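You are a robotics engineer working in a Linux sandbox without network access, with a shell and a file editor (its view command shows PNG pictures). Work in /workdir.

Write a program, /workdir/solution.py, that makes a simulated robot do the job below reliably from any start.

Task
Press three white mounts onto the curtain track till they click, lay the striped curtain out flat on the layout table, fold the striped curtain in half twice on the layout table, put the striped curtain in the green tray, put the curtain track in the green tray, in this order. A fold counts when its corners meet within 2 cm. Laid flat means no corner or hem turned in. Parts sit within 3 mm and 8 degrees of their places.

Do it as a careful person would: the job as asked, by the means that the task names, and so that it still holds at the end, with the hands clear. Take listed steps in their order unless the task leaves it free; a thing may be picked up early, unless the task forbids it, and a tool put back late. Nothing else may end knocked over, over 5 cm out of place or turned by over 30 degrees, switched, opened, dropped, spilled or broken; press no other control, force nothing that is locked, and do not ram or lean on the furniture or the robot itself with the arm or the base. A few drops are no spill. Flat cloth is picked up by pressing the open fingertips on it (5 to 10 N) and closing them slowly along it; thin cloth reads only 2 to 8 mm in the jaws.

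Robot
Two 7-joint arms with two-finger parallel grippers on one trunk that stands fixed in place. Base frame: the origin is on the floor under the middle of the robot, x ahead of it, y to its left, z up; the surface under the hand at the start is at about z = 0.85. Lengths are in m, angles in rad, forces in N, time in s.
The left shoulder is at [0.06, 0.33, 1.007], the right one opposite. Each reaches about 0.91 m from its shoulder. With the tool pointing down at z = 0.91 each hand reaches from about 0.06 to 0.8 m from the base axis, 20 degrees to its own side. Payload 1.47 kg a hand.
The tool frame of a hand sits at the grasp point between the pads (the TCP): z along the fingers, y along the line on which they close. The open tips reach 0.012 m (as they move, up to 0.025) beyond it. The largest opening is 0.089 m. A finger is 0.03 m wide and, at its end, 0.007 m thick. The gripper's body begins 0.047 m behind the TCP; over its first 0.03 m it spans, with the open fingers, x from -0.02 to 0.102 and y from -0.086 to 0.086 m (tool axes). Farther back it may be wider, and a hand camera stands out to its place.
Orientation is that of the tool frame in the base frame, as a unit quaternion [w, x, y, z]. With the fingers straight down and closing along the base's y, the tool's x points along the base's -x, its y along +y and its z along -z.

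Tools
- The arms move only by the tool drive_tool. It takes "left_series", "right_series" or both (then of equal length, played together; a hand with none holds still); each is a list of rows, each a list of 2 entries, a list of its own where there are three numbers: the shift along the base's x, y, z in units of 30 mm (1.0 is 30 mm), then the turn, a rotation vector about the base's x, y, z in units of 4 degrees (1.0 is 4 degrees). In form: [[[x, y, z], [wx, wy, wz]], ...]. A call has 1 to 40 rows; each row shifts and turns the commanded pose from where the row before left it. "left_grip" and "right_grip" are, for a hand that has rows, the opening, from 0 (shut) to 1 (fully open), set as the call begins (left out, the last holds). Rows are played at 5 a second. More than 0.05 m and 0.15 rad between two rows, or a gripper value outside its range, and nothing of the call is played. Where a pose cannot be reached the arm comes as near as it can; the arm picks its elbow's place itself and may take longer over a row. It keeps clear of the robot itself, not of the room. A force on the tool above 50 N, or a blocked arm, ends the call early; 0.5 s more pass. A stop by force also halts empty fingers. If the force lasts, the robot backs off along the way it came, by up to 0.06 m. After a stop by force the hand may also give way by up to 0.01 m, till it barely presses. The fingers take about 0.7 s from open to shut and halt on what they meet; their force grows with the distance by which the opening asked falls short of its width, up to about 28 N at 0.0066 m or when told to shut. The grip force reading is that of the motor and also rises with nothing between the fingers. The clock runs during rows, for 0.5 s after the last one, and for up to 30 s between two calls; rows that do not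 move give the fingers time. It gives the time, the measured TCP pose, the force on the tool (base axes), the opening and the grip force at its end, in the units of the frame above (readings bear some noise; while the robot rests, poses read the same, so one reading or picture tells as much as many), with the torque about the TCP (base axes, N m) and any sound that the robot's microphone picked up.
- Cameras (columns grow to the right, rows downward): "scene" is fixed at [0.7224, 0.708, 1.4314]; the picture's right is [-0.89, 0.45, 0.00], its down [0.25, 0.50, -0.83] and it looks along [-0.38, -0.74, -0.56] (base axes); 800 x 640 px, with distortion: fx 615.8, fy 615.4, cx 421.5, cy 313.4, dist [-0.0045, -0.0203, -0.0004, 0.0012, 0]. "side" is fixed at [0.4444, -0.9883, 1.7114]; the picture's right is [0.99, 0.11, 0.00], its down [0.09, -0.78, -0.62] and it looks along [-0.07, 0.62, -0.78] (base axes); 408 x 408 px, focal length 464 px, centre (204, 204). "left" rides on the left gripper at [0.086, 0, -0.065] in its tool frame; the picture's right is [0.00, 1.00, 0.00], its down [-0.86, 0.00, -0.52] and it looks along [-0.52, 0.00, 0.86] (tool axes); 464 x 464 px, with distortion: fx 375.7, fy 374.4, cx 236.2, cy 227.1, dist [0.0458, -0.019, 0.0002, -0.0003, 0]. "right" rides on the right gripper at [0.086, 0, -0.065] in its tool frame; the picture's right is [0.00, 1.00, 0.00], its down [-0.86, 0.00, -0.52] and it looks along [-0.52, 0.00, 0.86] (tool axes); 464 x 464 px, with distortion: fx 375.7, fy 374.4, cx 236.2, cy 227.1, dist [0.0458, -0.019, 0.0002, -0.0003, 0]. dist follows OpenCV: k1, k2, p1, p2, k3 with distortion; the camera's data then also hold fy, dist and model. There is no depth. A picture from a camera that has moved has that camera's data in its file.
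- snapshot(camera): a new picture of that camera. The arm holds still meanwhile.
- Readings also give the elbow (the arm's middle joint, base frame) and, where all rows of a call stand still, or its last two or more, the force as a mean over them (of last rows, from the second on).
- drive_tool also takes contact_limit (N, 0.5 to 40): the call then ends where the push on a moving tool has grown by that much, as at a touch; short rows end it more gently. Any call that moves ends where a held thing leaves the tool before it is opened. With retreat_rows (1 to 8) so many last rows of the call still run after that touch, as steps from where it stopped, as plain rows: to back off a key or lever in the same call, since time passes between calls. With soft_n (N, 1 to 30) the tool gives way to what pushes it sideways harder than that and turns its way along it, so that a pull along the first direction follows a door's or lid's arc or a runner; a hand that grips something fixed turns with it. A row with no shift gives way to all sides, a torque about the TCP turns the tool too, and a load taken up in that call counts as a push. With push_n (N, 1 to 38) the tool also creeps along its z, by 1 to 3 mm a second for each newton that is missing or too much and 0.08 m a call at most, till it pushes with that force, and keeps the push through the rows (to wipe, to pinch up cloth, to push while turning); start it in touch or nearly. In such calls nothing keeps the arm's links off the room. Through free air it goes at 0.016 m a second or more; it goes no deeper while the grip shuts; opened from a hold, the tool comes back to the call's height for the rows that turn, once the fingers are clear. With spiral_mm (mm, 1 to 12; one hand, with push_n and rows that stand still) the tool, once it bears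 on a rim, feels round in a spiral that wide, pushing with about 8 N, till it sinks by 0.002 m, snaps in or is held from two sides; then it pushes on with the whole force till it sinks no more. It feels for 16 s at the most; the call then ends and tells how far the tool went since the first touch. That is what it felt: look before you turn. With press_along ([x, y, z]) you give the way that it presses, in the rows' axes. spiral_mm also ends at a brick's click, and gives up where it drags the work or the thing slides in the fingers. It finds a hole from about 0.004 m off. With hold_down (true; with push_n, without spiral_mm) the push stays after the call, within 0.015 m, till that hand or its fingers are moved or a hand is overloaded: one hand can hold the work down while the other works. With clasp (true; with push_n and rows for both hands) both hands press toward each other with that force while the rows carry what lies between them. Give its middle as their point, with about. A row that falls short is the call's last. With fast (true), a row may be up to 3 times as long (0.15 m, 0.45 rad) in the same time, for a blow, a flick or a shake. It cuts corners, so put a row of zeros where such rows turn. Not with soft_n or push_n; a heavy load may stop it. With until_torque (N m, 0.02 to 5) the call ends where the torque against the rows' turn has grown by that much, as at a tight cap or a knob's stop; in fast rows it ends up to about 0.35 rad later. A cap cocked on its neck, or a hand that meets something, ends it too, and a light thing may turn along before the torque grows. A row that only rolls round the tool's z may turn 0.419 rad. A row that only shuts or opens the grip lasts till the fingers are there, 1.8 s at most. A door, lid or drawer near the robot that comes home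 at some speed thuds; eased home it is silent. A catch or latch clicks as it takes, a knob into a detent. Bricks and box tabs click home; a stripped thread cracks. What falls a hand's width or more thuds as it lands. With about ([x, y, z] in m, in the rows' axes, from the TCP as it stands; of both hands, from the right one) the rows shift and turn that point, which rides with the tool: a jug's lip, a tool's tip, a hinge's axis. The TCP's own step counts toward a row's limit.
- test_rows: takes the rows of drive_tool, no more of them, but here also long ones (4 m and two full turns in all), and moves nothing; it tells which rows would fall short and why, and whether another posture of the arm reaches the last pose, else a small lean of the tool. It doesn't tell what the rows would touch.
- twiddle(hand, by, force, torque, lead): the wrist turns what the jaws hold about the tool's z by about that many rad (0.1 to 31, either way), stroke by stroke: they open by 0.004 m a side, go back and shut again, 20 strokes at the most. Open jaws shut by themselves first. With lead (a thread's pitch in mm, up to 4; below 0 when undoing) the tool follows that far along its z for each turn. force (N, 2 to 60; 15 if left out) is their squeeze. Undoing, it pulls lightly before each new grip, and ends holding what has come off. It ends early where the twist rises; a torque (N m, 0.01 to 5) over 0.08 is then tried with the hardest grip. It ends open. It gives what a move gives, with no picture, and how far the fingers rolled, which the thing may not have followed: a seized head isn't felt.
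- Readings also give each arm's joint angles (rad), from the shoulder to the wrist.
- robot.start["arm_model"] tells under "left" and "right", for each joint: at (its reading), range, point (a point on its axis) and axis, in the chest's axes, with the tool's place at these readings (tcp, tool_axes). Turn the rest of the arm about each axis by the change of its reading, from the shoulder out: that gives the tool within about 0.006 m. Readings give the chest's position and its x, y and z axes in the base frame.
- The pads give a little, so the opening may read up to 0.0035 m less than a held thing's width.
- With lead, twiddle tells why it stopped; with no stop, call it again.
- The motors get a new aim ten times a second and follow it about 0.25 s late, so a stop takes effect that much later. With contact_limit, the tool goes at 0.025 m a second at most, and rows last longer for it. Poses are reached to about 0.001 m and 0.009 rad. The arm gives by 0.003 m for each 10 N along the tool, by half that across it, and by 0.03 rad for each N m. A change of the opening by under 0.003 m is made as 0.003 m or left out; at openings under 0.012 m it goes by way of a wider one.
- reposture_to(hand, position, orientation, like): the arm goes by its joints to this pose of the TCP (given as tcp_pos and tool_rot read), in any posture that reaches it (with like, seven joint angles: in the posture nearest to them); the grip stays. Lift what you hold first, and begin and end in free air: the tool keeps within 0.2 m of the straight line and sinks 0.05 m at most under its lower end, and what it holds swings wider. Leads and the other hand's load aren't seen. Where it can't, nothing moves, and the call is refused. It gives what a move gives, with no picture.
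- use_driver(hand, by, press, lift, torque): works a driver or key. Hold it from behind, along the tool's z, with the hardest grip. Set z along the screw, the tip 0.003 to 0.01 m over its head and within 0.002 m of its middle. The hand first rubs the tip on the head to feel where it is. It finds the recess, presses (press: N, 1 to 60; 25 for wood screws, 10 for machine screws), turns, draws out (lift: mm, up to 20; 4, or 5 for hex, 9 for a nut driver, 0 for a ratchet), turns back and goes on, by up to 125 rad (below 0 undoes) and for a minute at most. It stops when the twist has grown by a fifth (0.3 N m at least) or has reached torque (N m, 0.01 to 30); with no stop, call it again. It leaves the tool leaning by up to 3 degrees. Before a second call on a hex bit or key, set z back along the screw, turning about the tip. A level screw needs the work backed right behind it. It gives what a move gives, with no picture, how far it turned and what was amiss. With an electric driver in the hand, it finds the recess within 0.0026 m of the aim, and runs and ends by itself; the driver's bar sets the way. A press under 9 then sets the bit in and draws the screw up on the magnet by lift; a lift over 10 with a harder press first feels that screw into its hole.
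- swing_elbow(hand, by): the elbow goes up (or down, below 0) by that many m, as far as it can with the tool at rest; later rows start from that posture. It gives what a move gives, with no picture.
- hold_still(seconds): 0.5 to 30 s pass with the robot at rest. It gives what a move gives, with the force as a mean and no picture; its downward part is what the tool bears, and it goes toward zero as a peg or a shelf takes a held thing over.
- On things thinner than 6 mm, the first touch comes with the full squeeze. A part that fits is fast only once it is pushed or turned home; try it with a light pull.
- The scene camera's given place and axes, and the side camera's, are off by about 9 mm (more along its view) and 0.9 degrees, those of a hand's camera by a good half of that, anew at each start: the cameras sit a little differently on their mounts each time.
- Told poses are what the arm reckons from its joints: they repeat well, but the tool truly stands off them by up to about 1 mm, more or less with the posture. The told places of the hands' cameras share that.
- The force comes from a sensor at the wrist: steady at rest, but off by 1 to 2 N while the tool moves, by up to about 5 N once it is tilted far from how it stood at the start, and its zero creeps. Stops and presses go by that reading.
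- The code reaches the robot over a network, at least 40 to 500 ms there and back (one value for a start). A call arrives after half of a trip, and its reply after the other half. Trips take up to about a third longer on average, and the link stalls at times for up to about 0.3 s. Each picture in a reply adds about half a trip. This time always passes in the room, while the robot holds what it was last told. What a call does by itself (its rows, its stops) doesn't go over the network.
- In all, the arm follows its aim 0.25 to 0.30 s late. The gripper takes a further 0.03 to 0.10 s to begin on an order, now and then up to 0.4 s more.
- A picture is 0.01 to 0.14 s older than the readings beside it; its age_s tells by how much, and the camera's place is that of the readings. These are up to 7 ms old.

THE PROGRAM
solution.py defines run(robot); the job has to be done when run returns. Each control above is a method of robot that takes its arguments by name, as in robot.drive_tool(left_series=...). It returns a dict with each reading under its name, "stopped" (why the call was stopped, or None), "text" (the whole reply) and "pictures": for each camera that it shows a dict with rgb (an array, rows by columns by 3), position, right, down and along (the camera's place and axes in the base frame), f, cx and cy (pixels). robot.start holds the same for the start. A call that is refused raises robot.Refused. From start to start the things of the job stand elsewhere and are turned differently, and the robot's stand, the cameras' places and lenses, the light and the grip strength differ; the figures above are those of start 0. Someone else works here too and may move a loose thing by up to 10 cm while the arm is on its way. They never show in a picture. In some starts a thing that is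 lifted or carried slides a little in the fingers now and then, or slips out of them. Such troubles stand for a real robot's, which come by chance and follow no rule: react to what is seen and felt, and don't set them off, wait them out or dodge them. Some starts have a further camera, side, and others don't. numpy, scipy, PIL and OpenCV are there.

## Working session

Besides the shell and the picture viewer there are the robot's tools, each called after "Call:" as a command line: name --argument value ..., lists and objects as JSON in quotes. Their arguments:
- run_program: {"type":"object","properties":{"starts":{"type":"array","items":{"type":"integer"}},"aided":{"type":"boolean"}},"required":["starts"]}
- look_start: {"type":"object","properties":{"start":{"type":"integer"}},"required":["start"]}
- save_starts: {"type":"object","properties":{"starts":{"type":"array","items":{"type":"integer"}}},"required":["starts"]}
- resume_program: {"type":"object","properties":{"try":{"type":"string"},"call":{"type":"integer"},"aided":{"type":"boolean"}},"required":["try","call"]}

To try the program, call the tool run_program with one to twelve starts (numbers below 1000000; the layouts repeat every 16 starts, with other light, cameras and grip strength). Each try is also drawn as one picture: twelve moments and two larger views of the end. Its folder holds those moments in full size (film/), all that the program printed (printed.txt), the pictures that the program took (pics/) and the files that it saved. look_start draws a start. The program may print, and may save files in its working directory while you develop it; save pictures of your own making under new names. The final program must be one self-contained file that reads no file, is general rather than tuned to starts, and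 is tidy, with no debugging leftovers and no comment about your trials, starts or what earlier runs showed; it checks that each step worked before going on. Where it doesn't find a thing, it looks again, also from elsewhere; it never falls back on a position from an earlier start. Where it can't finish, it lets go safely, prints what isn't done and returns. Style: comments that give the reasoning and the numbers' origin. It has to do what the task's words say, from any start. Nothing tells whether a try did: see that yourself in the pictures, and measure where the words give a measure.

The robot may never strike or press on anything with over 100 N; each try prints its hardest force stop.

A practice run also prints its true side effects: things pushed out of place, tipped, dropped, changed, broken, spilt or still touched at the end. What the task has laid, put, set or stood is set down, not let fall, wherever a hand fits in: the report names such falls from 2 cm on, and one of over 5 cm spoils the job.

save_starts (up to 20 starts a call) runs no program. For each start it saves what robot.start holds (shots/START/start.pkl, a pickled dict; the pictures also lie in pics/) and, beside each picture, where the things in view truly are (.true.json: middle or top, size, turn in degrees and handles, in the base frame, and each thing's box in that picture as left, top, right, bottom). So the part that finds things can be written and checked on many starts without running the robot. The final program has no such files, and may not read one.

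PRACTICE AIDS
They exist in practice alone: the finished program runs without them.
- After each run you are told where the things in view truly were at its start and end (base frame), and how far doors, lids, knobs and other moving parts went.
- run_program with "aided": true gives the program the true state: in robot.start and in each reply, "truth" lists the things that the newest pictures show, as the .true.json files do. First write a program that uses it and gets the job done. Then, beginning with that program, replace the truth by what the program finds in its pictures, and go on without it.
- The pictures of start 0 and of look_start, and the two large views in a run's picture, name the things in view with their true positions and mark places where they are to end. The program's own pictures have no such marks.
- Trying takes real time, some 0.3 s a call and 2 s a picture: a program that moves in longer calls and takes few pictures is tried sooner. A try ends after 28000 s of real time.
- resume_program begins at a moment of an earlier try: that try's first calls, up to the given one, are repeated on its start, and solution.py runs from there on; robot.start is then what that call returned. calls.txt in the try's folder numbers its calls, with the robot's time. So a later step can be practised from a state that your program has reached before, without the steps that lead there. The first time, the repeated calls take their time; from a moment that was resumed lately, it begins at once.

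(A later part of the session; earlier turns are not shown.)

Call:
run_program --starts '[200,201,202,203,204,205,206,207,208,209,210,211]' --aided true

```text
start 200: the program ran to its end; ended at 282 s after 157 calls; force stops 0; side effects: kit mount1 is still touched; kit curtain is still touched; picture: runs/083_start200/film.png
truly, at the start (base frame, m): curtain track middle [0.549, 0.208, 0.86], turned -5.0 degrees; track mount middle [0.752, 0.315, 0.861], turned 127.0 degrees; track mount middle [0.633, 0.29, 0.861], turned -108.0 degrees; track mount middle [0.592, 0.111, 0.861], turned -16.0 degrees; striped curtain middle [0.42, 0.405, 0.865], its own corners [[0.398, 0.516, 0.851], [0.312, 0.409, 0.858], [0.529, 0.345, 0.851], [0.506, 0.499, 0.851]], 29% lying open; layout table top [0.49, 0.0, 0.85], turned -90.0 degrees; green tray top [0.435, -0.38, 0.854], turned -90.0 degrees; van curtain middle [0.43, 0.749, 0.851], its own corners [[0.267, 0.959, 0.851], [0.267, 0.555, 0.851], [0.585, 0.547, 0.851], [0.584, 0.949, 0.851]], 100% lying open
truly, at the end (base frame, m): curtain track middle [0.7, -0.409, 0.86], turned -90.0 degrees; track mount middle [0.752, 0.315, 0.861], turned 127.0 degrees; track mount middle [0.143, 0.099, 0.751], turned -88.0 degrees; track mount middle [0.142, 0.1, 0.773], turned -15.0 degrees; striped curtain middle [0.435, -0.388, 0.896], its own corners [[0.339, -0.339, 0.857], [0.336, -0.339, 0.86], [0.331, -0.343, 0.855], [0.335, -0.337, 0.856]], 15% lying open; layout table top [0.49, 0.0, 0.85], turned -90.0 degrees; green tray top [0.435, -0.38, 0.854], turned -90.0 degrees; kit tray middle [0.435, -0.38, 0.867], turned -90.0 degrees; lining carpet piece middle [0.502, -0.682, 0.851],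 its own corners [[0.38, -0.557, 0.854], [0.375, -0.795, 0.851], [0.616, -0.802, 0.852], [0.621, -0.563, 0.851]], 100% lying open; van curtain middle [0.43, 0.749, 0.851], its own corners [[0.267, 0.959, 0.851], [0.267, 0.555, 0.851], [0.585, 0.547, 0.851], [0.584, 0.949, 0.851]], 100% lying open
BIAS 0.004 t77; dluo37 ok  F1 [5, 7] ; o44 ok F2 11 [[-4,1],[-11,-3],[-6,4]]; fl5.4 t249; o40 ok late

start 201: the program ran to its end; ended at 305 s after 146 calls; force stops 0; side effects: kit mount2 is still touched; kit curtain is still touched; picture: runs/083_start201/film.png
truly, at the start (base frame, m): curtain track middle [0.569, 0.241, 0.86], turned 2.0 degrees; track mount middle [0.608, 0.463, 0.861], turned 69.0 degrees; track mount middle [0.654, 0.336, 0.861], turned -9.0 degrees; track mount middle [0.622, -0.045, 0.861], turned -124.0 degrees; striped curtain middle [0.33, 0.374, 0.871], its own corners [[0.318, 0.487, 0.851], [0.221, 0.371, 0.851], [0.447, 0.327, 0.851], [0.392, 0.444, 0.851]], 23% lying open; layout table top [0.44, 0.0, 0.85], turned -90.0 degrees; green tray top [0.385, -0.38, 0.854], turned -90.0 degrees; van curtain middle [0.38, 0.749, 0.851], its own corners [[0.217, 0.959, 0.851], [0.217, 0.555, 0.851], [0.535, 0.547, 0.851], [0.534, 0.949, 0.851]], 100% lying open
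truly, at the end (base frame, m): curtain track middle [0.651, -0.409, 0.86], turned 90.0 degrees; track mount middle [0.608, 0.463, 0.861], turned 69.0 degrees; track mount middle [0.654, 0.336, 0.861], turned -9.0 degrees; track mount middle [0.122, -0.101, 0.751], turned -114.0 degrees; striped curtain middle [0.336, -0.048, 0.853], its own corners [[0.237, 0.028, 0.855], [0.222, 0.005, 0.851], [0.232, 0.026, 0.851], [0.237, 0.031, 0.851]], 26% lying open; layout table top [0.44, 0.0, 0.85], turned -90.0 degrees; green tray top [0.385, -0.38, 0.854], turned -90.0 degrees; kit tray middle [0.385, -0.38, 0.867], turned -90.0 degrees; van curtain middle [0.38, 0.749, 0.851], its own corners [[0.217, 0.959, 0.851], [0.217, 0.555, 0.851], [0.535, 0.547, 0.851], [0.534, 0.949, 0.851]], 100% lying open
BIAS -0.0025 t81; dluo37 ok  F1 [5, 4] ; o51 ok F2 30 [[-15,-24],[-5,-2],[0,3]]; fl16.9 t258; uo40 MISS late

start 202: the program ran to its end; ended at 281 s after 167 calls; force stops 0; side effects: none; picture: runs/083_start202/film.png
truly, at the start (base frame, m): curtain track middle [0.658, -0.145, 0.86], turned -166.0 degrees; track mount middle [0.698, 0.057, 0.861], turned -150.0 degrees; track mount middle [0.616, 0.248, 0.861], turned 143.0 degrees; track mount middle [0.574, -0.012, 0.861], turned -86.0 degrees; striped curtain middle [0.457, 0.256, 0.868], its own corners [[0.441, 0.374, 0.851], [0.349, 0.249, 0.851], [0.572, 0.192, 0.851], [0.522, 0.348, 0.851]], 26% lying open; layout table top [0.54, -0.1, 0.85], turned -90.0 degrees; green tray top [0.485, -0.48, 0.854], turned -90.0 degrees
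truly, at the end (base frame, m): curtain track middle [0.74, -0.41, 0.86], turned -90.0 degrees; track mount middle [0.763, 0.096, 0.861], turned -31.0 degrees; track mount middle [0.19, 0.099, 0.057], turned 146.0 degrees; track mount middle [0.19, -0.102, 0.057], turned -99.0 degrees; striped curtain middle [0.428, -0.054, 0.853], its own corners [[0.333, 0.026, 0.852], [0.331, 0.024, 0.852], [0.318, 0.008, 0.851], [0.33, 0.028, 0.851]], 25% lying open; layout table top [0.54, -0.1, 0.85], turned -90.0 degrees; green tray top [0.485, -0.48, 0.854], turned -90.0 degrees; kit tray middle [0.485, -0.48, 0.867], turned -90.0 degrees
BIAS 0.0012 t81; dluo37 ok  F1 [5, 7] ; uo48 MISS uo38 MISS o47 ok late

start 203: the program ran to its end; ended at 318 s after 165 calls; force stops 1, the hardest at 50 N; side effects: kit mount1 on the floor; kit curtain is still touched; picture: runs/083_start203/film.png
truly, at the start (base frame, m): curtain track middle [0.751, -0.066, 0.86], turned 63.0 degrees; track mount middle [0.614, 0.13, 0.861], turned 98.0 degrees; track mount middle [0.503, -0.06, 0.861], turned -24.0 degrees; track mount middle [0.663, 0.184, 0.861], turned 134.0 degrees; striped curtain middle [0.47, 0.255, 0.865], its own corners [[0.448, 0.366, 0.851], [0.362, 0.259, 0.858], [0.579, 0.195, 0.851], [0.556, 0.349, 0.851]], 29% lying open; layout table top [0.54, -0.15, 0.85], turned -90.0 degrees; green tray top [0.485, -0.53, 0.854], turned -90.0 degrees; van curtain middle [0.48, 0.599, 0.851], its own corners [[0.317, 0.809, 0.851], [0.317, 0.405, 0.851], [0.635, 0.397, 0.851], [0.634, 0.799, 0.851]], 100% lying open
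truly, at the end (base frame, m): curtain track middle [0.741, -0.416, 0.86], turned -78.0 degrees; track mount middle [0.191, 0.099, 0.057], turned 96.0 degrees; track mount middle [0.598, -0.184, 0.012], turned -47.0 degrees; track mount middle [0.681, 0.19, 0.861], turned 134.0 degrees; striped curtain middle [0.485, -0.536, 0.9], its own corners [[0.39, -0.482, 0.86], [0.402, -0.484, 0.866], [0.385, -0.489, 0.857], [0.391, -0.482, 0.857]], 14% lying open; layout table top [0.54, -0.15, 0.85], turned -90.0 degrees; green tray top [0.485, -0.53, 0.854], turned -90.0 degrees; kit tray middle [0.485, -0.53, 0.867], turned -90.0 degrees; lining carpet piece middle [0.552, -0.832, 0.851], its own corners [[0.43, -0.707, 0.854], [0.425, -0.945, 0.851], [0.666, -0.952, 0.852], [0.671, -0.713, 0.851]], 100% lying open; van curtain middle [0.48, 0.599, 0.851], its own corners [[0.317, 0.809, 0.851], [0.317, 0.405, 0.851], [0.635, 0.397, 0.851], [0.634, 0.799, 0.851]], 100% lying open
BIAS 0.004 t95; dluo37 ok  F1 [10, 5] ; uo44 MISS o43 ok F2 10 [[3,-2],[-3,-6],[3,2]]; fl7.8 t291; o40 ok late

start 204: the program ran to its end; ended at 131 s after 79 calls; force stops 0; side effects: kit mount1 is still touched; kit mount2 is still touched; picture: runs/083_start204/film.png
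truly, at the start (base frame, m): curtain track middle [0.624, -0.045, 0.86], turned 172.0 degrees; track mount middle [0.581, 0.025, 0.861], turned 45.0 degrees; track mount middle [0.701, -0.223, 0.861], turned -124.0 degrees; track mount middle [0.68, 0.247, 0.861], turned -20.0 degrees; striped curtain middle [0.37, 0.205, 0.865], its own corners [[0.348, 0.316, 0.851], [0.262, 0.209, 0.858], [0.479, 0.145, 0.851], [0.456, 0.299, 0.851]], 29% lying open; layout table top [0.44, -0.2, 0.85], turned -90.0 degrees; green tray top [0.385, -0.58, 0.854], turned -90.0 degrees
truly, at the end (base frame, m): curtain track middle [0.63, -0.412, 0.86], turned 101.0 degrees; track mount middle [0.129, 0.098, 0.773], turned 59.0 degrees; track mount middle [0.129, -0.1, 0.751], turned -131.0 degrees; track mount middle [0.128, 0.099, 0.751], turned -37.0 degrees; striped curtain middle [0.37, 0.205, 0.865], its own corners [[0.348, 0.316, 0.851], [0.262, 0.209, 0.858], [0.479, 0.145, 0.851], [0.456, 0.299, 0.851]], 29% lying open; layout table top [0.44, -0.2, 0.85], turned -90.0 degrees; green tray top [0.385, -0.58, 0.854], turned -90.0 degrees
BIAS -0.0025 late

start 205: the program ran to its end; ended at 291 s after 183 calls; force stops 0; side effects: kit curtain is still touched; picture: runs/083_start205/film.png
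truly, at the start (base frame, m): curtain track middle [0.63, -0.111, 0.86], turned 27.0 degrees; track mount middle [0.654, 0.393, 0.861], turned -122.0 degrees; track mount middle [0.686, 0.185, 0.861], turned 41.0 degrees; track mount middle [0.76, 0.304, 0.861], turned -19.0 degrees; striped curtain middle [0.378, 0.294, 0.868], its own corners [[0.379, 0.395, 0.851], [0.265, 0.29, 0.851], [0.478, 0.177, 0.851], [0.447, 0.368, 0.851]], 25% lying open; layout table top [0.49, -0.1, 0.85], turned -90.0 degrees; green tray top [0.435, -0.48, 0.854], turned -90.0 degrees; van curtain middle [0.43, 0.649, 0.851], its own corners [[0.267, 0.859, 0.851], [0.267, 0.455, 0.851], [0.585, 0.447, 0.851], [0.584, 0.849, 0.851]], 100% lying open
truly, at the end (base frame, m): curtain track middle [0.7, -0.409, 0.86], turned 90.0 degrees; track mount middle [0.654, 0.393, 0.861], turned -122.0 degrees; track mount middle [0.633, 0.154, 0.861], turned 39.0 degrees; track mount middle [0.76, 0.304, 0.861], turned -19.0 degrees; striped curtain middle [0.371, -0.057, 0.853], its own corners [[0.258, 0.012, 0.851], [0.263, 0.009, 0.852], [0.268, 0.009, 0.851], [0.275, 0.019, 0.854]], 26% lying open; layout table top [0.49, -0.1, 0.85], turned -90.0 degrees; green tray top [0.435, -0.48, 0.854], turned -90.0 degrees; van curtain middle [0.43, 0.649, 0.851], its own corners [[0.267, 0.859, 0.851], [0.267, 0.455, 0.851], [0.585, 0.447, 0.851], [0.584, 0.849, 0.851]], 100% lying open; kit tray middle [0.435, -0.48, 0.867], turned -90.0 degrees
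BIAS 0.0012 t56; dluo37 ok  F1 [8, 1] ; uo48 MISS uo39 MISS uo39 MISS o48 ok F2 18 [[5,-2],[10,-2],[17,7]]; fl7.4 t278; late

start 206: the program ran to its end; ended at 285 s after 173 calls; force stops 0; side effects: kit curtain is still touched; picture: runs/083_start206/film.png
truly, at the start (base frame, m): curtain track middle [0.514, 0.087, 0.86], turned 142.0 degrees; track mount middle [0.774, 0.117, 0.861], turned -28.0 degrees; track mount middle [0.689, 0.384, 0.861], turned 57.0 degrees; track mount middle [0.637, -0.196, 0.861], turned -41.0 degrees; striped curtain middle [0.47, 0.355, 0.865], its own corners [[0.448, 0.466, 0.851], [0.362, 0.359, 0.858], [0.579, 0.295, 0.851], [0.556, 0.449, 0.851]], 29% lying open; layout table top [0.54, -0.05, 0.85], turned -90.0 degrees; green tray top [0.485, -0.43, 0.854], turned -90.0 degrees
truly, at the end (base frame, m): curtain track middle [0.74, -0.41, 0.86], turned 90.0 degrees; track mount middle [0.192, 0.099, 0.057], turned -1.0 degrees; track mount middle [0.689, 0.384, 0.861], turned 57.0 degrees; track mount middle [0.189, -0.099, 0.057], turned -41.0 degrees; striped curtain middle [0.415, -0.008, 0.853], its own corners [[0.311, 0.139, 0.851], [0.307, 0.131, 0.855], [0.325, -0.161, 0.857], [0.329, -0.165, 0.851]], 46% lying open; layout table top [0.54, -0.05, 0.85], turned -90.0 degrees; green tray top [0.485, -0.43, 0.854], turned -90.0 degrees; kit tray middle [0.485, -0.43, 0.867], turned -90.0 degrees; fabric swatch middle [0.95, 0.012, 0.852], its own corners [[0.85, 0.061, 0.851], [0.851, 0.061, 0.854], [1.05, 0.056, 0.853], [1.049, 0.058, 0.851]], 52% lying open
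BIAS 0.004 t69; dluo37 ok  F1 [5, 6] ; uo45 MISS uo25 MISS uo27 MISS ulate

start 207: the program ran to its end; ended at 279 s after 171 calls; force stops 0; side effects: kit mount0 is still touched; kit mount2 is still touched; kit curtain is still touched; picture: runs/083_start207/film.png
truly, at the start (base frame, m): curtain track middle [0.63, 0.068, 0.86], turned -92.0 degrees; track mount middle [0.695, 0.218, 0.861], turned -51.0 degrees; track mount middle [0.566, 0.225, 0.861], turned 143.0 degrees; track mount middle [0.678, -0.032, 0.861], turned 105.0 degrees; striped curtain middle [0.42, 0.405, 0.865], its own corners [[0.398, 0.516, 0.851], [0.312, 0.409, 0.858], [0.529, 0.345, 0.851], [0.506, 0.499, 0.851]], 29% lying open; layout table top [0.49, 0.0, 0.85], turned -90.0 degrees; green tray top [0.435, -0.38, 0.854], turned -90.0 degrees; kit tray middle [0.435, -0.38, 0.867], turned -90.0 degrees
truly, at the end (base frame, m): curtain track middle [0.701, -0.408, 0.86], turned -90.0 degrees; track mount middle [0.141, 0.101, 0.751], turned -40.0 degrees; track mount middle [0.142, 0.099, 0.773], turned 142.0 degrees; track mount middle [0.142, -0.1, 0.751], turned 109.0 degrees; striped curtain middle [0.431, -0.346, 0.886], its own corners [[0.527, -0.244, 0.871], [0.527, -0.249, 0.863], [0.345, -0.247, 0.857], [0.363, -0.247, 0.855]], 24% lying open; layout table top [0.49, 0.0, 0.85], turned -90.0 degrees; green tray top [0.435, -0.38, 0.854], turned -90.0 degrees; kit tray middle [0.435, -0.38, 0.867], turned -90.0 degrees; lining carpet piece middle [0.502, -0.682, 0.851], its own corners [[0.38, -0.557, 0.854], [0.375, -0.795, 0.851], [0.616, -0.802, 0.852], [0.621, -0.563, 0.851]], 100% lying open; van curtain middle [0.43, 0.749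, 0.851], its own corners [[0.267, 0.959, 0.851], [0.267, 0.555, 0.851], [0.585, 0.547, 0.851], [0.584, 0.949, 0.851]], 100% lying open
BIAS -0.0025 t77; dluo37 ok  F1 [5, 5] ; uo51 MISS F2 [4, 17] ; fl128.1 t228; uo40 MISS o40 ok late

start 208: the program ran to its end; ended at 270 s after 158 calls; force stops 0; side effects: kit mount1 is still touched; kit mount2 is still touched; picture: runs/083_start208/film.png
truly, at the start (base frame, m): curtain track middle [0.461, -0.178, 0.86], turned -17.0 degrees; track mount middle [0.642, 0.292, 0.861], turned -148.0 degrees; track mount middle [0.693, -0.101, 0.861], turned -2.0 degrees; track mount middle [0.687, 0.17, 0.861], turned -55.0 degrees; striped curtain middle [0.343, 0.159, 0.866], its own corners [[0.33, 0.263, 0.851], [0.237, 0.146, 0.857], [0.45, 0.076, 0.851], [0.456, 0.247, 0.851]], 25% lying open; layout table top [0.44, -0.2, 0.85], turned -90.0 degrees; green tray top [0.385, -0.58, 0.854], turned -90.0 degrees
truly, at the end (base frame, m): curtain track middle [0.631, -0.41, 0.86], turned -78.0 degrees; track mount middle [0.692, 0.351, 0.171], turned -97.0 degrees; track mount middle [0.122, -0.099, 0.751], turned 14.0 degrees; track mount middle [0.137, 0.106, 0.751], turned -61.0 degrees; striped curtain middle [0.382, -0.595, 0.865], its own corners [[0.289, -0.534, 0.86], [0.291, -0.548, 0.858], [0.287, -0.546, 0.855], [0.288, -0.534, 0.855]], 19% lying open; layout table top [0.44, -0.2, 0.85], turned -90.0 degrees; green tray top [0.385, -0.58, 0.854], turned -90.0 degrees; van curtain middle [0.38, 0.549, 0.851], its own corners [[0.217, 0.759, 0.851], [0.217, 0.355, 0.851], [0.535, 0.347, 0.851], [0.534, 0.749, 0.851]], 100% lying open
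BIAS 0.0012 t84; dluo37 ok  F1 [3, 2] ; o47 ok F2 11 [[-2,1],[-9,-5],[-2,2]]; fl5.4 t235; o40 ok tray 14 [[2,-14],[-2,-12],[-1,0]]; t269

start 209: the program ran to its end; ended at 246 s after 153 calls; force stops 0; side effects: kit mount2 is still touched; picture: runs/083_start209/film.png
truly, at the start (base frame, m): curtain track middle [0.598, 0.0, 0.86], turned -118.0 degrees; track mount middle [0.696, 0.197, 0.861], turned -83.0 degrees; track mount middle [0.638, 0.317, 0.861], turned 95.0 degrees; track mount middle [0.628, 0.263, 0.861], turned -121.0 degrees; striped curtain middle [0.42, 0.329, 0.865], its own corners [[0.405, 0.436, 0.851], [0.309, 0.327, 0.851], [0.538, 0.25, 0.851], [0.475, 0.412, 0.854]], 27% lying open; layout table top [0.49, -0.05, 0.85], turned -90.0 degrees; green tray top [0.435, -0.43, 0.854], turned -90.0 degrees
truly, at the end (base frame, m): curtain track middle [0.701, -0.411, 0.86], turned -90.0 degrees; track mount middle [0.147, 0.098, 0.773], turned -83.0 degrees; track mount middle [0.64, 0.321, 0.861], turned 95.0 degrees; track mount middle [0.147, 0.099, 0.751], turned -135.0 degrees; striped curtain middle [0.433, -0.466, 0.857], its own corners [[0.33, -0.388, 0.857], [0.333, -0.393, 0.861], [0.327, -0.397, 0.855], [0.33, -0.39, 0.855]], 26% lying open; layout table top [0.49, -0.05, 0.85], turned -90.0 degrees; green tray top [0.435, -0.43, 0.854], turned -90.0 degrees; van curtain middle [0.43, 0.699, 0.851], its own corners [[0.267, 0.909, 0.851], [0.267, 0.505, 0.851], [0.585, 0.497, 0.851], [0.584, 0.899, 0.851]], 100% lying open; kit tray middle [0.435, -0.43, 0.867], turned -90.0 degrees
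BIAS 0.004 t71; dluo37 ok  F1 [5, 5] ; o41 ok F2 10 [[2,-3],[-4,-9],[-1,-1]]; fl3.9 t217; o40 ok tray 9 [[3,-5],[-3,-9],[0,-2]]; t245

start 210: the program ran to its end; ended at 282 s after 162 calls; force stops 0; side effects: kit mount0 is still touched; kit mount1 is still touched; kit mount2 is still touched; kit curtain is still touched; picture: runs/083_start210/film.png
truly, at the start (base frame, m): curtain track middle [0.623, -0.159, 0.86], turned 87.0 degrees; track mount middle [0.613, 0.039, 0.861], turned 8.0 degrees; track mount middle [0.697, -0.12, 0.861], turned -12.0 degrees; track mount middle [0.51, 0.138, 0.861], turned -68.0 degrees; striped curtain middle [0.315, 0.329, 0.869], its own corners [[0.294, 0.44, 0.851], [0.204, 0.316, 0.852], [0.415, 0.228, 0.851], [0.408, 0.413, 0.851]], 24% lying open; layout table top [0.44, -0.05, 0.85], turned -90.0 degrees; green tray top [0.385, -0.43, 0.854], turned -90.0 degrees; kit tray middle [0.385, -0.43, 0.867], turned -90.0 degrees
truly, at the end (base frame, m): curtain track middle [0.65, -0.409, 0.86], turned 89.0 degrees; track mount middle [0.128, 0.114, 0.751], turned 9.0 degrees; track mount middle [0.118, -0.099, 0.751], turned -21.0 degrees; track mount middle [0.145, 0.163, 0.751], turned 9.0 degrees; striped curtain middle [0.343, -0.049, 0.854], its own corners [[0.241, 0.028, 0.852], [0.241, 0.027, 0.852], [0.251, 0.024, 0.851], [0.254, 0.031, 0.851]], 24% lying open; layout table top [0.44, -0.05, 0.85], turned -90.0 degrees; green tray top [0.385, -0.43, 0.854], turned -90.0 degrees; kit tray middle [0.385, -0.43, 0.867], turned -90.0 degrees; van curtain middle [0.38, 0.699, 0.851], its own corners [[0.217, 0.909, 0.851], [0.217, 0.505, 0.851], [0.535, 0.497, 0.851], [0.534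, 0.899, 0.851]], 100% lying open
BIAS -0.0025 t82; dluo37 ok  F1 [2, 1] ; o51 ok F2 13 [[0,0],[10,-4],[13,2]]; fl9.2 t238; uo40 MISS late

start 211: the program ran to its end; ended at 279 s after 151 calls; force stops 0; side effects: kit curtain is still touched; picture: runs/083_start211/film.png
truly, at the start (base frame, m): curtain track middle [0.748, -0.176, 0.86], turned -77.0 degrees; track mount middle [0.738, 0.171, 0.861], turned -24.0 degrees; track mount middle [0.525, -0.139, 0.861], turned 91.0 degrees; track mount middle [0.64, -0.133, 0.861], turned 108.0 degrees; striped curtain middle [0.504, 0.218, 0.866], its own corners [[0.503, 0.311, 0.851], [0.395, 0.213, 0.851], [0.615, 0.116, 0.851], [0.593, 0.3, 0.851]], 25% lying open; layout table top [0.54, -0.15, 0.85], turned -90.0 degrees; green tray top [0.485, -0.53, 0.854], turned -90.0 degrees
truly, at the end (base frame, m): curtain track middle [0.741, -0.41, 0.86], turned -79.0 degrees; track mount middle [0.197, 0.098, 0.057], turned -61.0 degrees; track mount middle [0.159, -0.054, 0.057], turned -110.0 degrees; track mount middle [0.183, -0.093, 0.057], turned 85.0 degrees; striped curtain middle [0.48, -0.534, 0.898], its own corners [[0.377, -0.491, 0.857], [0.378, -0.493, 0.858], [0.372, -0.502, 0.855], [0.378, -0.493, 0.856]], 15% lying open; layout table top [0.54, -0.15, 0.85], turned -90.0 degrees; green tray top [0.485, -0.53, 0.854], turned -90.0 degrees; kit tray middle [0.485, -0.53, 0.867], turned -90.0 degrees; lining carpet piece middle [0.552, -0.832, 0.851], its own corners [[0.43, -0.707, 0.854], [0.425, -0.945, 0.851], [0.666, -0.952, 0.852], [0.671, -0.713, 0.851]], 100% lying open; van curtain middle [0.48, 0.599, 0.851], its own corners [[0.317, 0.809, 0.851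], [0.317, 0.405, 0.851], [0.635, 0.397, 0.851], [0.634, 0.799, 0.851]], 100% lying open
BIAS 0.0012 t90; dluo37 ok  F1 [5, 3] ; o47 ok F2 22 [[1,-4],[-12,-19],[0,-2]]; fl8.0 t255; o40 ok late
```

```bash
cd /workdir/dev; python fa.py 083; python pp.py "fold 0.12" 083; python pp.py tow 083
```

```text
083.206 n4 S 132 135 M 143 141 o 25 in 15 far 142 141 w  1.6  0.0
083.202 n3 S 133 141 M 143 136 o 48 in 16 far 143 142 w  3.7  2.7 hang 150 154 157 138 lat   2   5   3  -9 max 23
083.202 n2 S 133 143 M 144 139 o 38 in 17 far 144 144 w  2.4  2.7
083.205 n2 S 133 143 M 146 138 o 38 in 17 far 144 143 w  2.4  4.0
083.205 n4 S 134 142 M 143 140 o 48 in 14 far 141 140 w  3.2  3.6 hang 132 136 151 146 lat  -6 -11  12   6 max 18
083.205 n3 S 134 140 M 144 141 o 40 in 16 far 143 142 w  2.7  2.4
083.206 n3 S 134 137 M 141 140 o 26 in 19 far 144 144 w  2.0  2.4
083.206 n2 S 135 137 M 140 138 o 25 in 21 far 146 146 w  2.0  2.8
083.203 n2 S 135 141 M 145 144 o 44 in 16 far 144 142 w  3.6  1.7 hang 152 156 156 152 lat   0  -2   2   1 max 10
083.201 n1 S 136 139 M 141 144 o 52 in 15 far 143 142 w  3.3  3.9 hang 128 152 155 153 lat -13   4   6   3 max 30
083.207 n1 S 138 143 M 143 142 o 51 in 15 far 144 142 w  2.5  2.7
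083.205 n1 S 139 147 M 144 143 o 48 in 15 far 143 143 w  2.7  3.2
083.202 n1 S 140 145 M 142 143 o 48 in 16 far 143 143 w  2.4  3.7
083.210 n1 S 140 140 M 142 141 o 51 in 15 far 145 142 w  3.5  2.3 hang 151 153 156 151 lat  -4  -6   4   6 max 13
083.208 n1 S 141 142 M 145 144 o 47 in 15 far 144 143 w  3.5  4.1 hang 152 154 156 154 lat   0   3   2  -4 max 11
083.211 n1 S 141 146 M 143 142 o 47 in 17 far 144 143 w  3.6  2.8 hang 151 157 156 140 lat   3   3   3  -8 max 22
083.203 n1 S 141 147 M 144 144 o 45 in 15 far 144 143 w  2.4  1.9
083.206 n1 S 142 144 M 146 144 o 44 in 15 far 144 142 w  2.8  4.0
083.200 n1 S 145 144 M 144 141 o 44 in 16 far 144 142 w  3.7  4.1 hang 151 151 155 150 lat  -1   5   0  -4 max 11
083.209 n1 S 147 150 M 147 143 o 41 in 13 far 144 142 w  3.7  3.7 hang 151 157 156 151 lat   0   0   1  -1 max 10
083.200 1 x291 z 5.3 6.2 6.6 6.7 6.1 Fy -0.4 -1.7 -2.4 -1.5 -1.5 Fz  2.7  7.8  8.0  6.3  5.9 gf  1.4  0.4  3.2 27.9 28.1 w 32.0 22.4 11.2 3.7 3.7 | L 4.1 6 T
083.201 1 x242 z 4.4 6.1 6.8 6.9 6.6 Fy -0.8 -2.5 -2.8 -2.4 -2.2 Fz  2.2  9.6  9.5  7.7  7.4 gf  1.5  1.0  1.8 28.2 27.9 w 36.9 24.3 13.2 3.3 3.3 | L 3.9 9 T
083.202 1 x338 z 5.2 6.0 6.8 7.0 6.5 Fy -0.8 -1.2 -2.0 -1.0 -1.9 Fz  4.7  7.1  8.9  7.2  7.2 gf  1.1  0.7  1.6  6.6  6.3 w 36.0 23.5 11.6 2.4 2.4 | L 3.7 7 F
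083.202 2 x335 z 6.2 6.7 7.1 6.7 6.7 Fy -0.3 -1.8 -1.5 -1.7 -1.5 Fz  6.0  7.8  6.9  7.5  6.0 gf  0.8  0.1  1.9 27.4 27.8 w 27.5 18.0 8.5 2.4 2.4 | L 2.7 28 F
083.202 3 x335 z 5.0 6.2 7.0 7.0 6.8 Fy -0.4 -1.8 -1.7 -2.1 -1.3 Fz  2.7  7.8  8.7  7.6  5.8 gf  1.1  0.3  2.3 10.1  9.3 w 33.7 23.5 11.9 3.7 3.7 | L 2.7 28 T
083.203 1 x339 z 5.5 6.6 7.1 7.3 6.8 Fy -0.7 -2.0 -1.0 -2.4 -1.8 Fz  4.4  8.0  7.2  7.9  5.8 gf  1.0  0.7  1.2  3.9  4.1 w 31.9 22.3 10.3 2.4 2.4 | L 1.9 28 F
083.203 2 x341 z 5.5 6.8 6.9 7.2 6.6 Fy -1.5 -2.3 -2.0 -2.1 -1.7 Fz  6.1  7.7  7.7  7.9  6.1 gf  0.5  0.3  2.1 28.2 27.9 w 30.5 20.4 11.3 3.6 3.6 | L 1.7 28 T
083.205 1 x288 z 4.8 5.7 6.6 6.7 7.0 Fy -0.4 -1.5 -1.2 -1.0 -1.2 Fz  4.0  7.6  8.9  6.8  6.7 gf  1.9  1.5  2.5 14.6 24.5 w 36.0 22.4 11.2 6.0 2.7 | L 3.2 10 F
083.205 2 x285 z 5.9 6.5 6.8 6.6 6.6 Fy -0.7 -1.1 -1.4 -1.0 -1.6 Fz  4.8  7.1  7.6  6.4  6.8 gf  1.1  0.8  4.3  5.1 21.7 w 28.8 18.8 7.6 7.6 2.4 | L 4.0 7 F
083.205 3 x282 z 5.8 6.4 6.6 6.6 6.6 Fy -0.3 -1.6 -1.7  0.0 -1.1 Fz  4.3  7.4  7.4  6.2  6.3 gf  1.2  0.4  0.1  7.5  8.4 w 29.1 19.2 9.6 2.7 2.7 | L 2.4 24 F
083.205 4 x283 z 4.7 6.2 6.5 6.6 6.4 Fy -0.3 -1.0 -2.2 -1.0 -1.6 Fz  3.0  7.3  8.8  7.0  6.3 gf  1.5  0.8  2.4  7.0  6.7 w 34.0 24.0 11.2 3.2 3.2 | L 3.6 7 T
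083.206 1 x339 z 4.8 6.0 6.5 6.4 6.0 Fy -0.7 -1.5 -2.1 -1.3 -1.9 Fz  3.7  7.7  7.9  7.1  5.4 gf  0.1  0.6  0.8  8.3  7.9 w 32.0 22.4 10.0 2.8 2.8 | L 4.0 7 F
083.206 2 x337 z 6.5 6.5 6.5 6.1 5.7 Fy -0.9 -0.4 -1.6 -1.0 -2.0 Fz  5.6  5.8  7.3  5.4  7.2 gf  0.1  1.1  0.0 26.4 26.5 w 17.6 8.0 6.4 2.0 2.0 | L 2.8 28 F
083.206 3 x335 z 6.4 6.5 6.3 6.2 5.8 Fy -1.3 -1.6 -1.9 -1.0 -2.3 Fz  4.9  5.6  7.4  5.0  6.7 gf  1.0  0.9  0.1 28.0 28.0 w 16.0 12.0 5.6 2.0 2.0 | L 2.4 28 F
083.207 1 x289 z 4.5 5.7 6.9 7.0 6.5 Fy -0.6 -2.8 -1.8 -1.9 -2.0 Fz  2.3  8.4  7.3  6.7  6.9 gf  0.9  1.4  0.0  3.1 20.7 w 39.3 26.0 12.5 3.5 2.5 | L 2.7 21 F
083.208 1 x241 z 5.2 6.5 7.0 6.8 6.6 Fy -0.3 -1.7 -0.8 -2.0 -1.5 Fz  3.5  9.3  7.6  8.6  6.7 gf  1.3  0.1  2.9  9.6  9.4 w 34.5 22.3 11.3 3.5 3.5 | L 4.1 6 T
083.209 1 x282 z 5.7 6.7 6.8 6.9 6.6 Fy -1.1 -1.7 -2.3 -1.6 -1.4 Fz  6.0  6.6  9.4  6.6  7.1 gf  0.6  0.1  1.1 27.6 27.5 w 29.1 19.5 9.3 3.7 3.7 | L 3.7 8 T
083.210 1 x241 z 4.7 6.1 7.0 7.1 6.8 Fy  0.3 -1.3 -2.2 -1.4 -1.3 Fz  2.7  9.4  9.5  6.6  6.2 gf  0.9  0.7  0.5 27.7 28.6 w 37.7 25.2 11.9 3.5 3.5 | L 2.3 28 T
083.211 1 x339 z 5.2 6.2 6.7 7.0 6.5 Fy -0.3 -1.7 -2.2 -1.8 -1.9 Fz  2.5  8.9  9.1  7.0  6.9 gf  0.7  0.3  1.7 26.8 26.7 w 34.4 22.4 11.2 3.6 3.6 | L 2.8 27 T
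```

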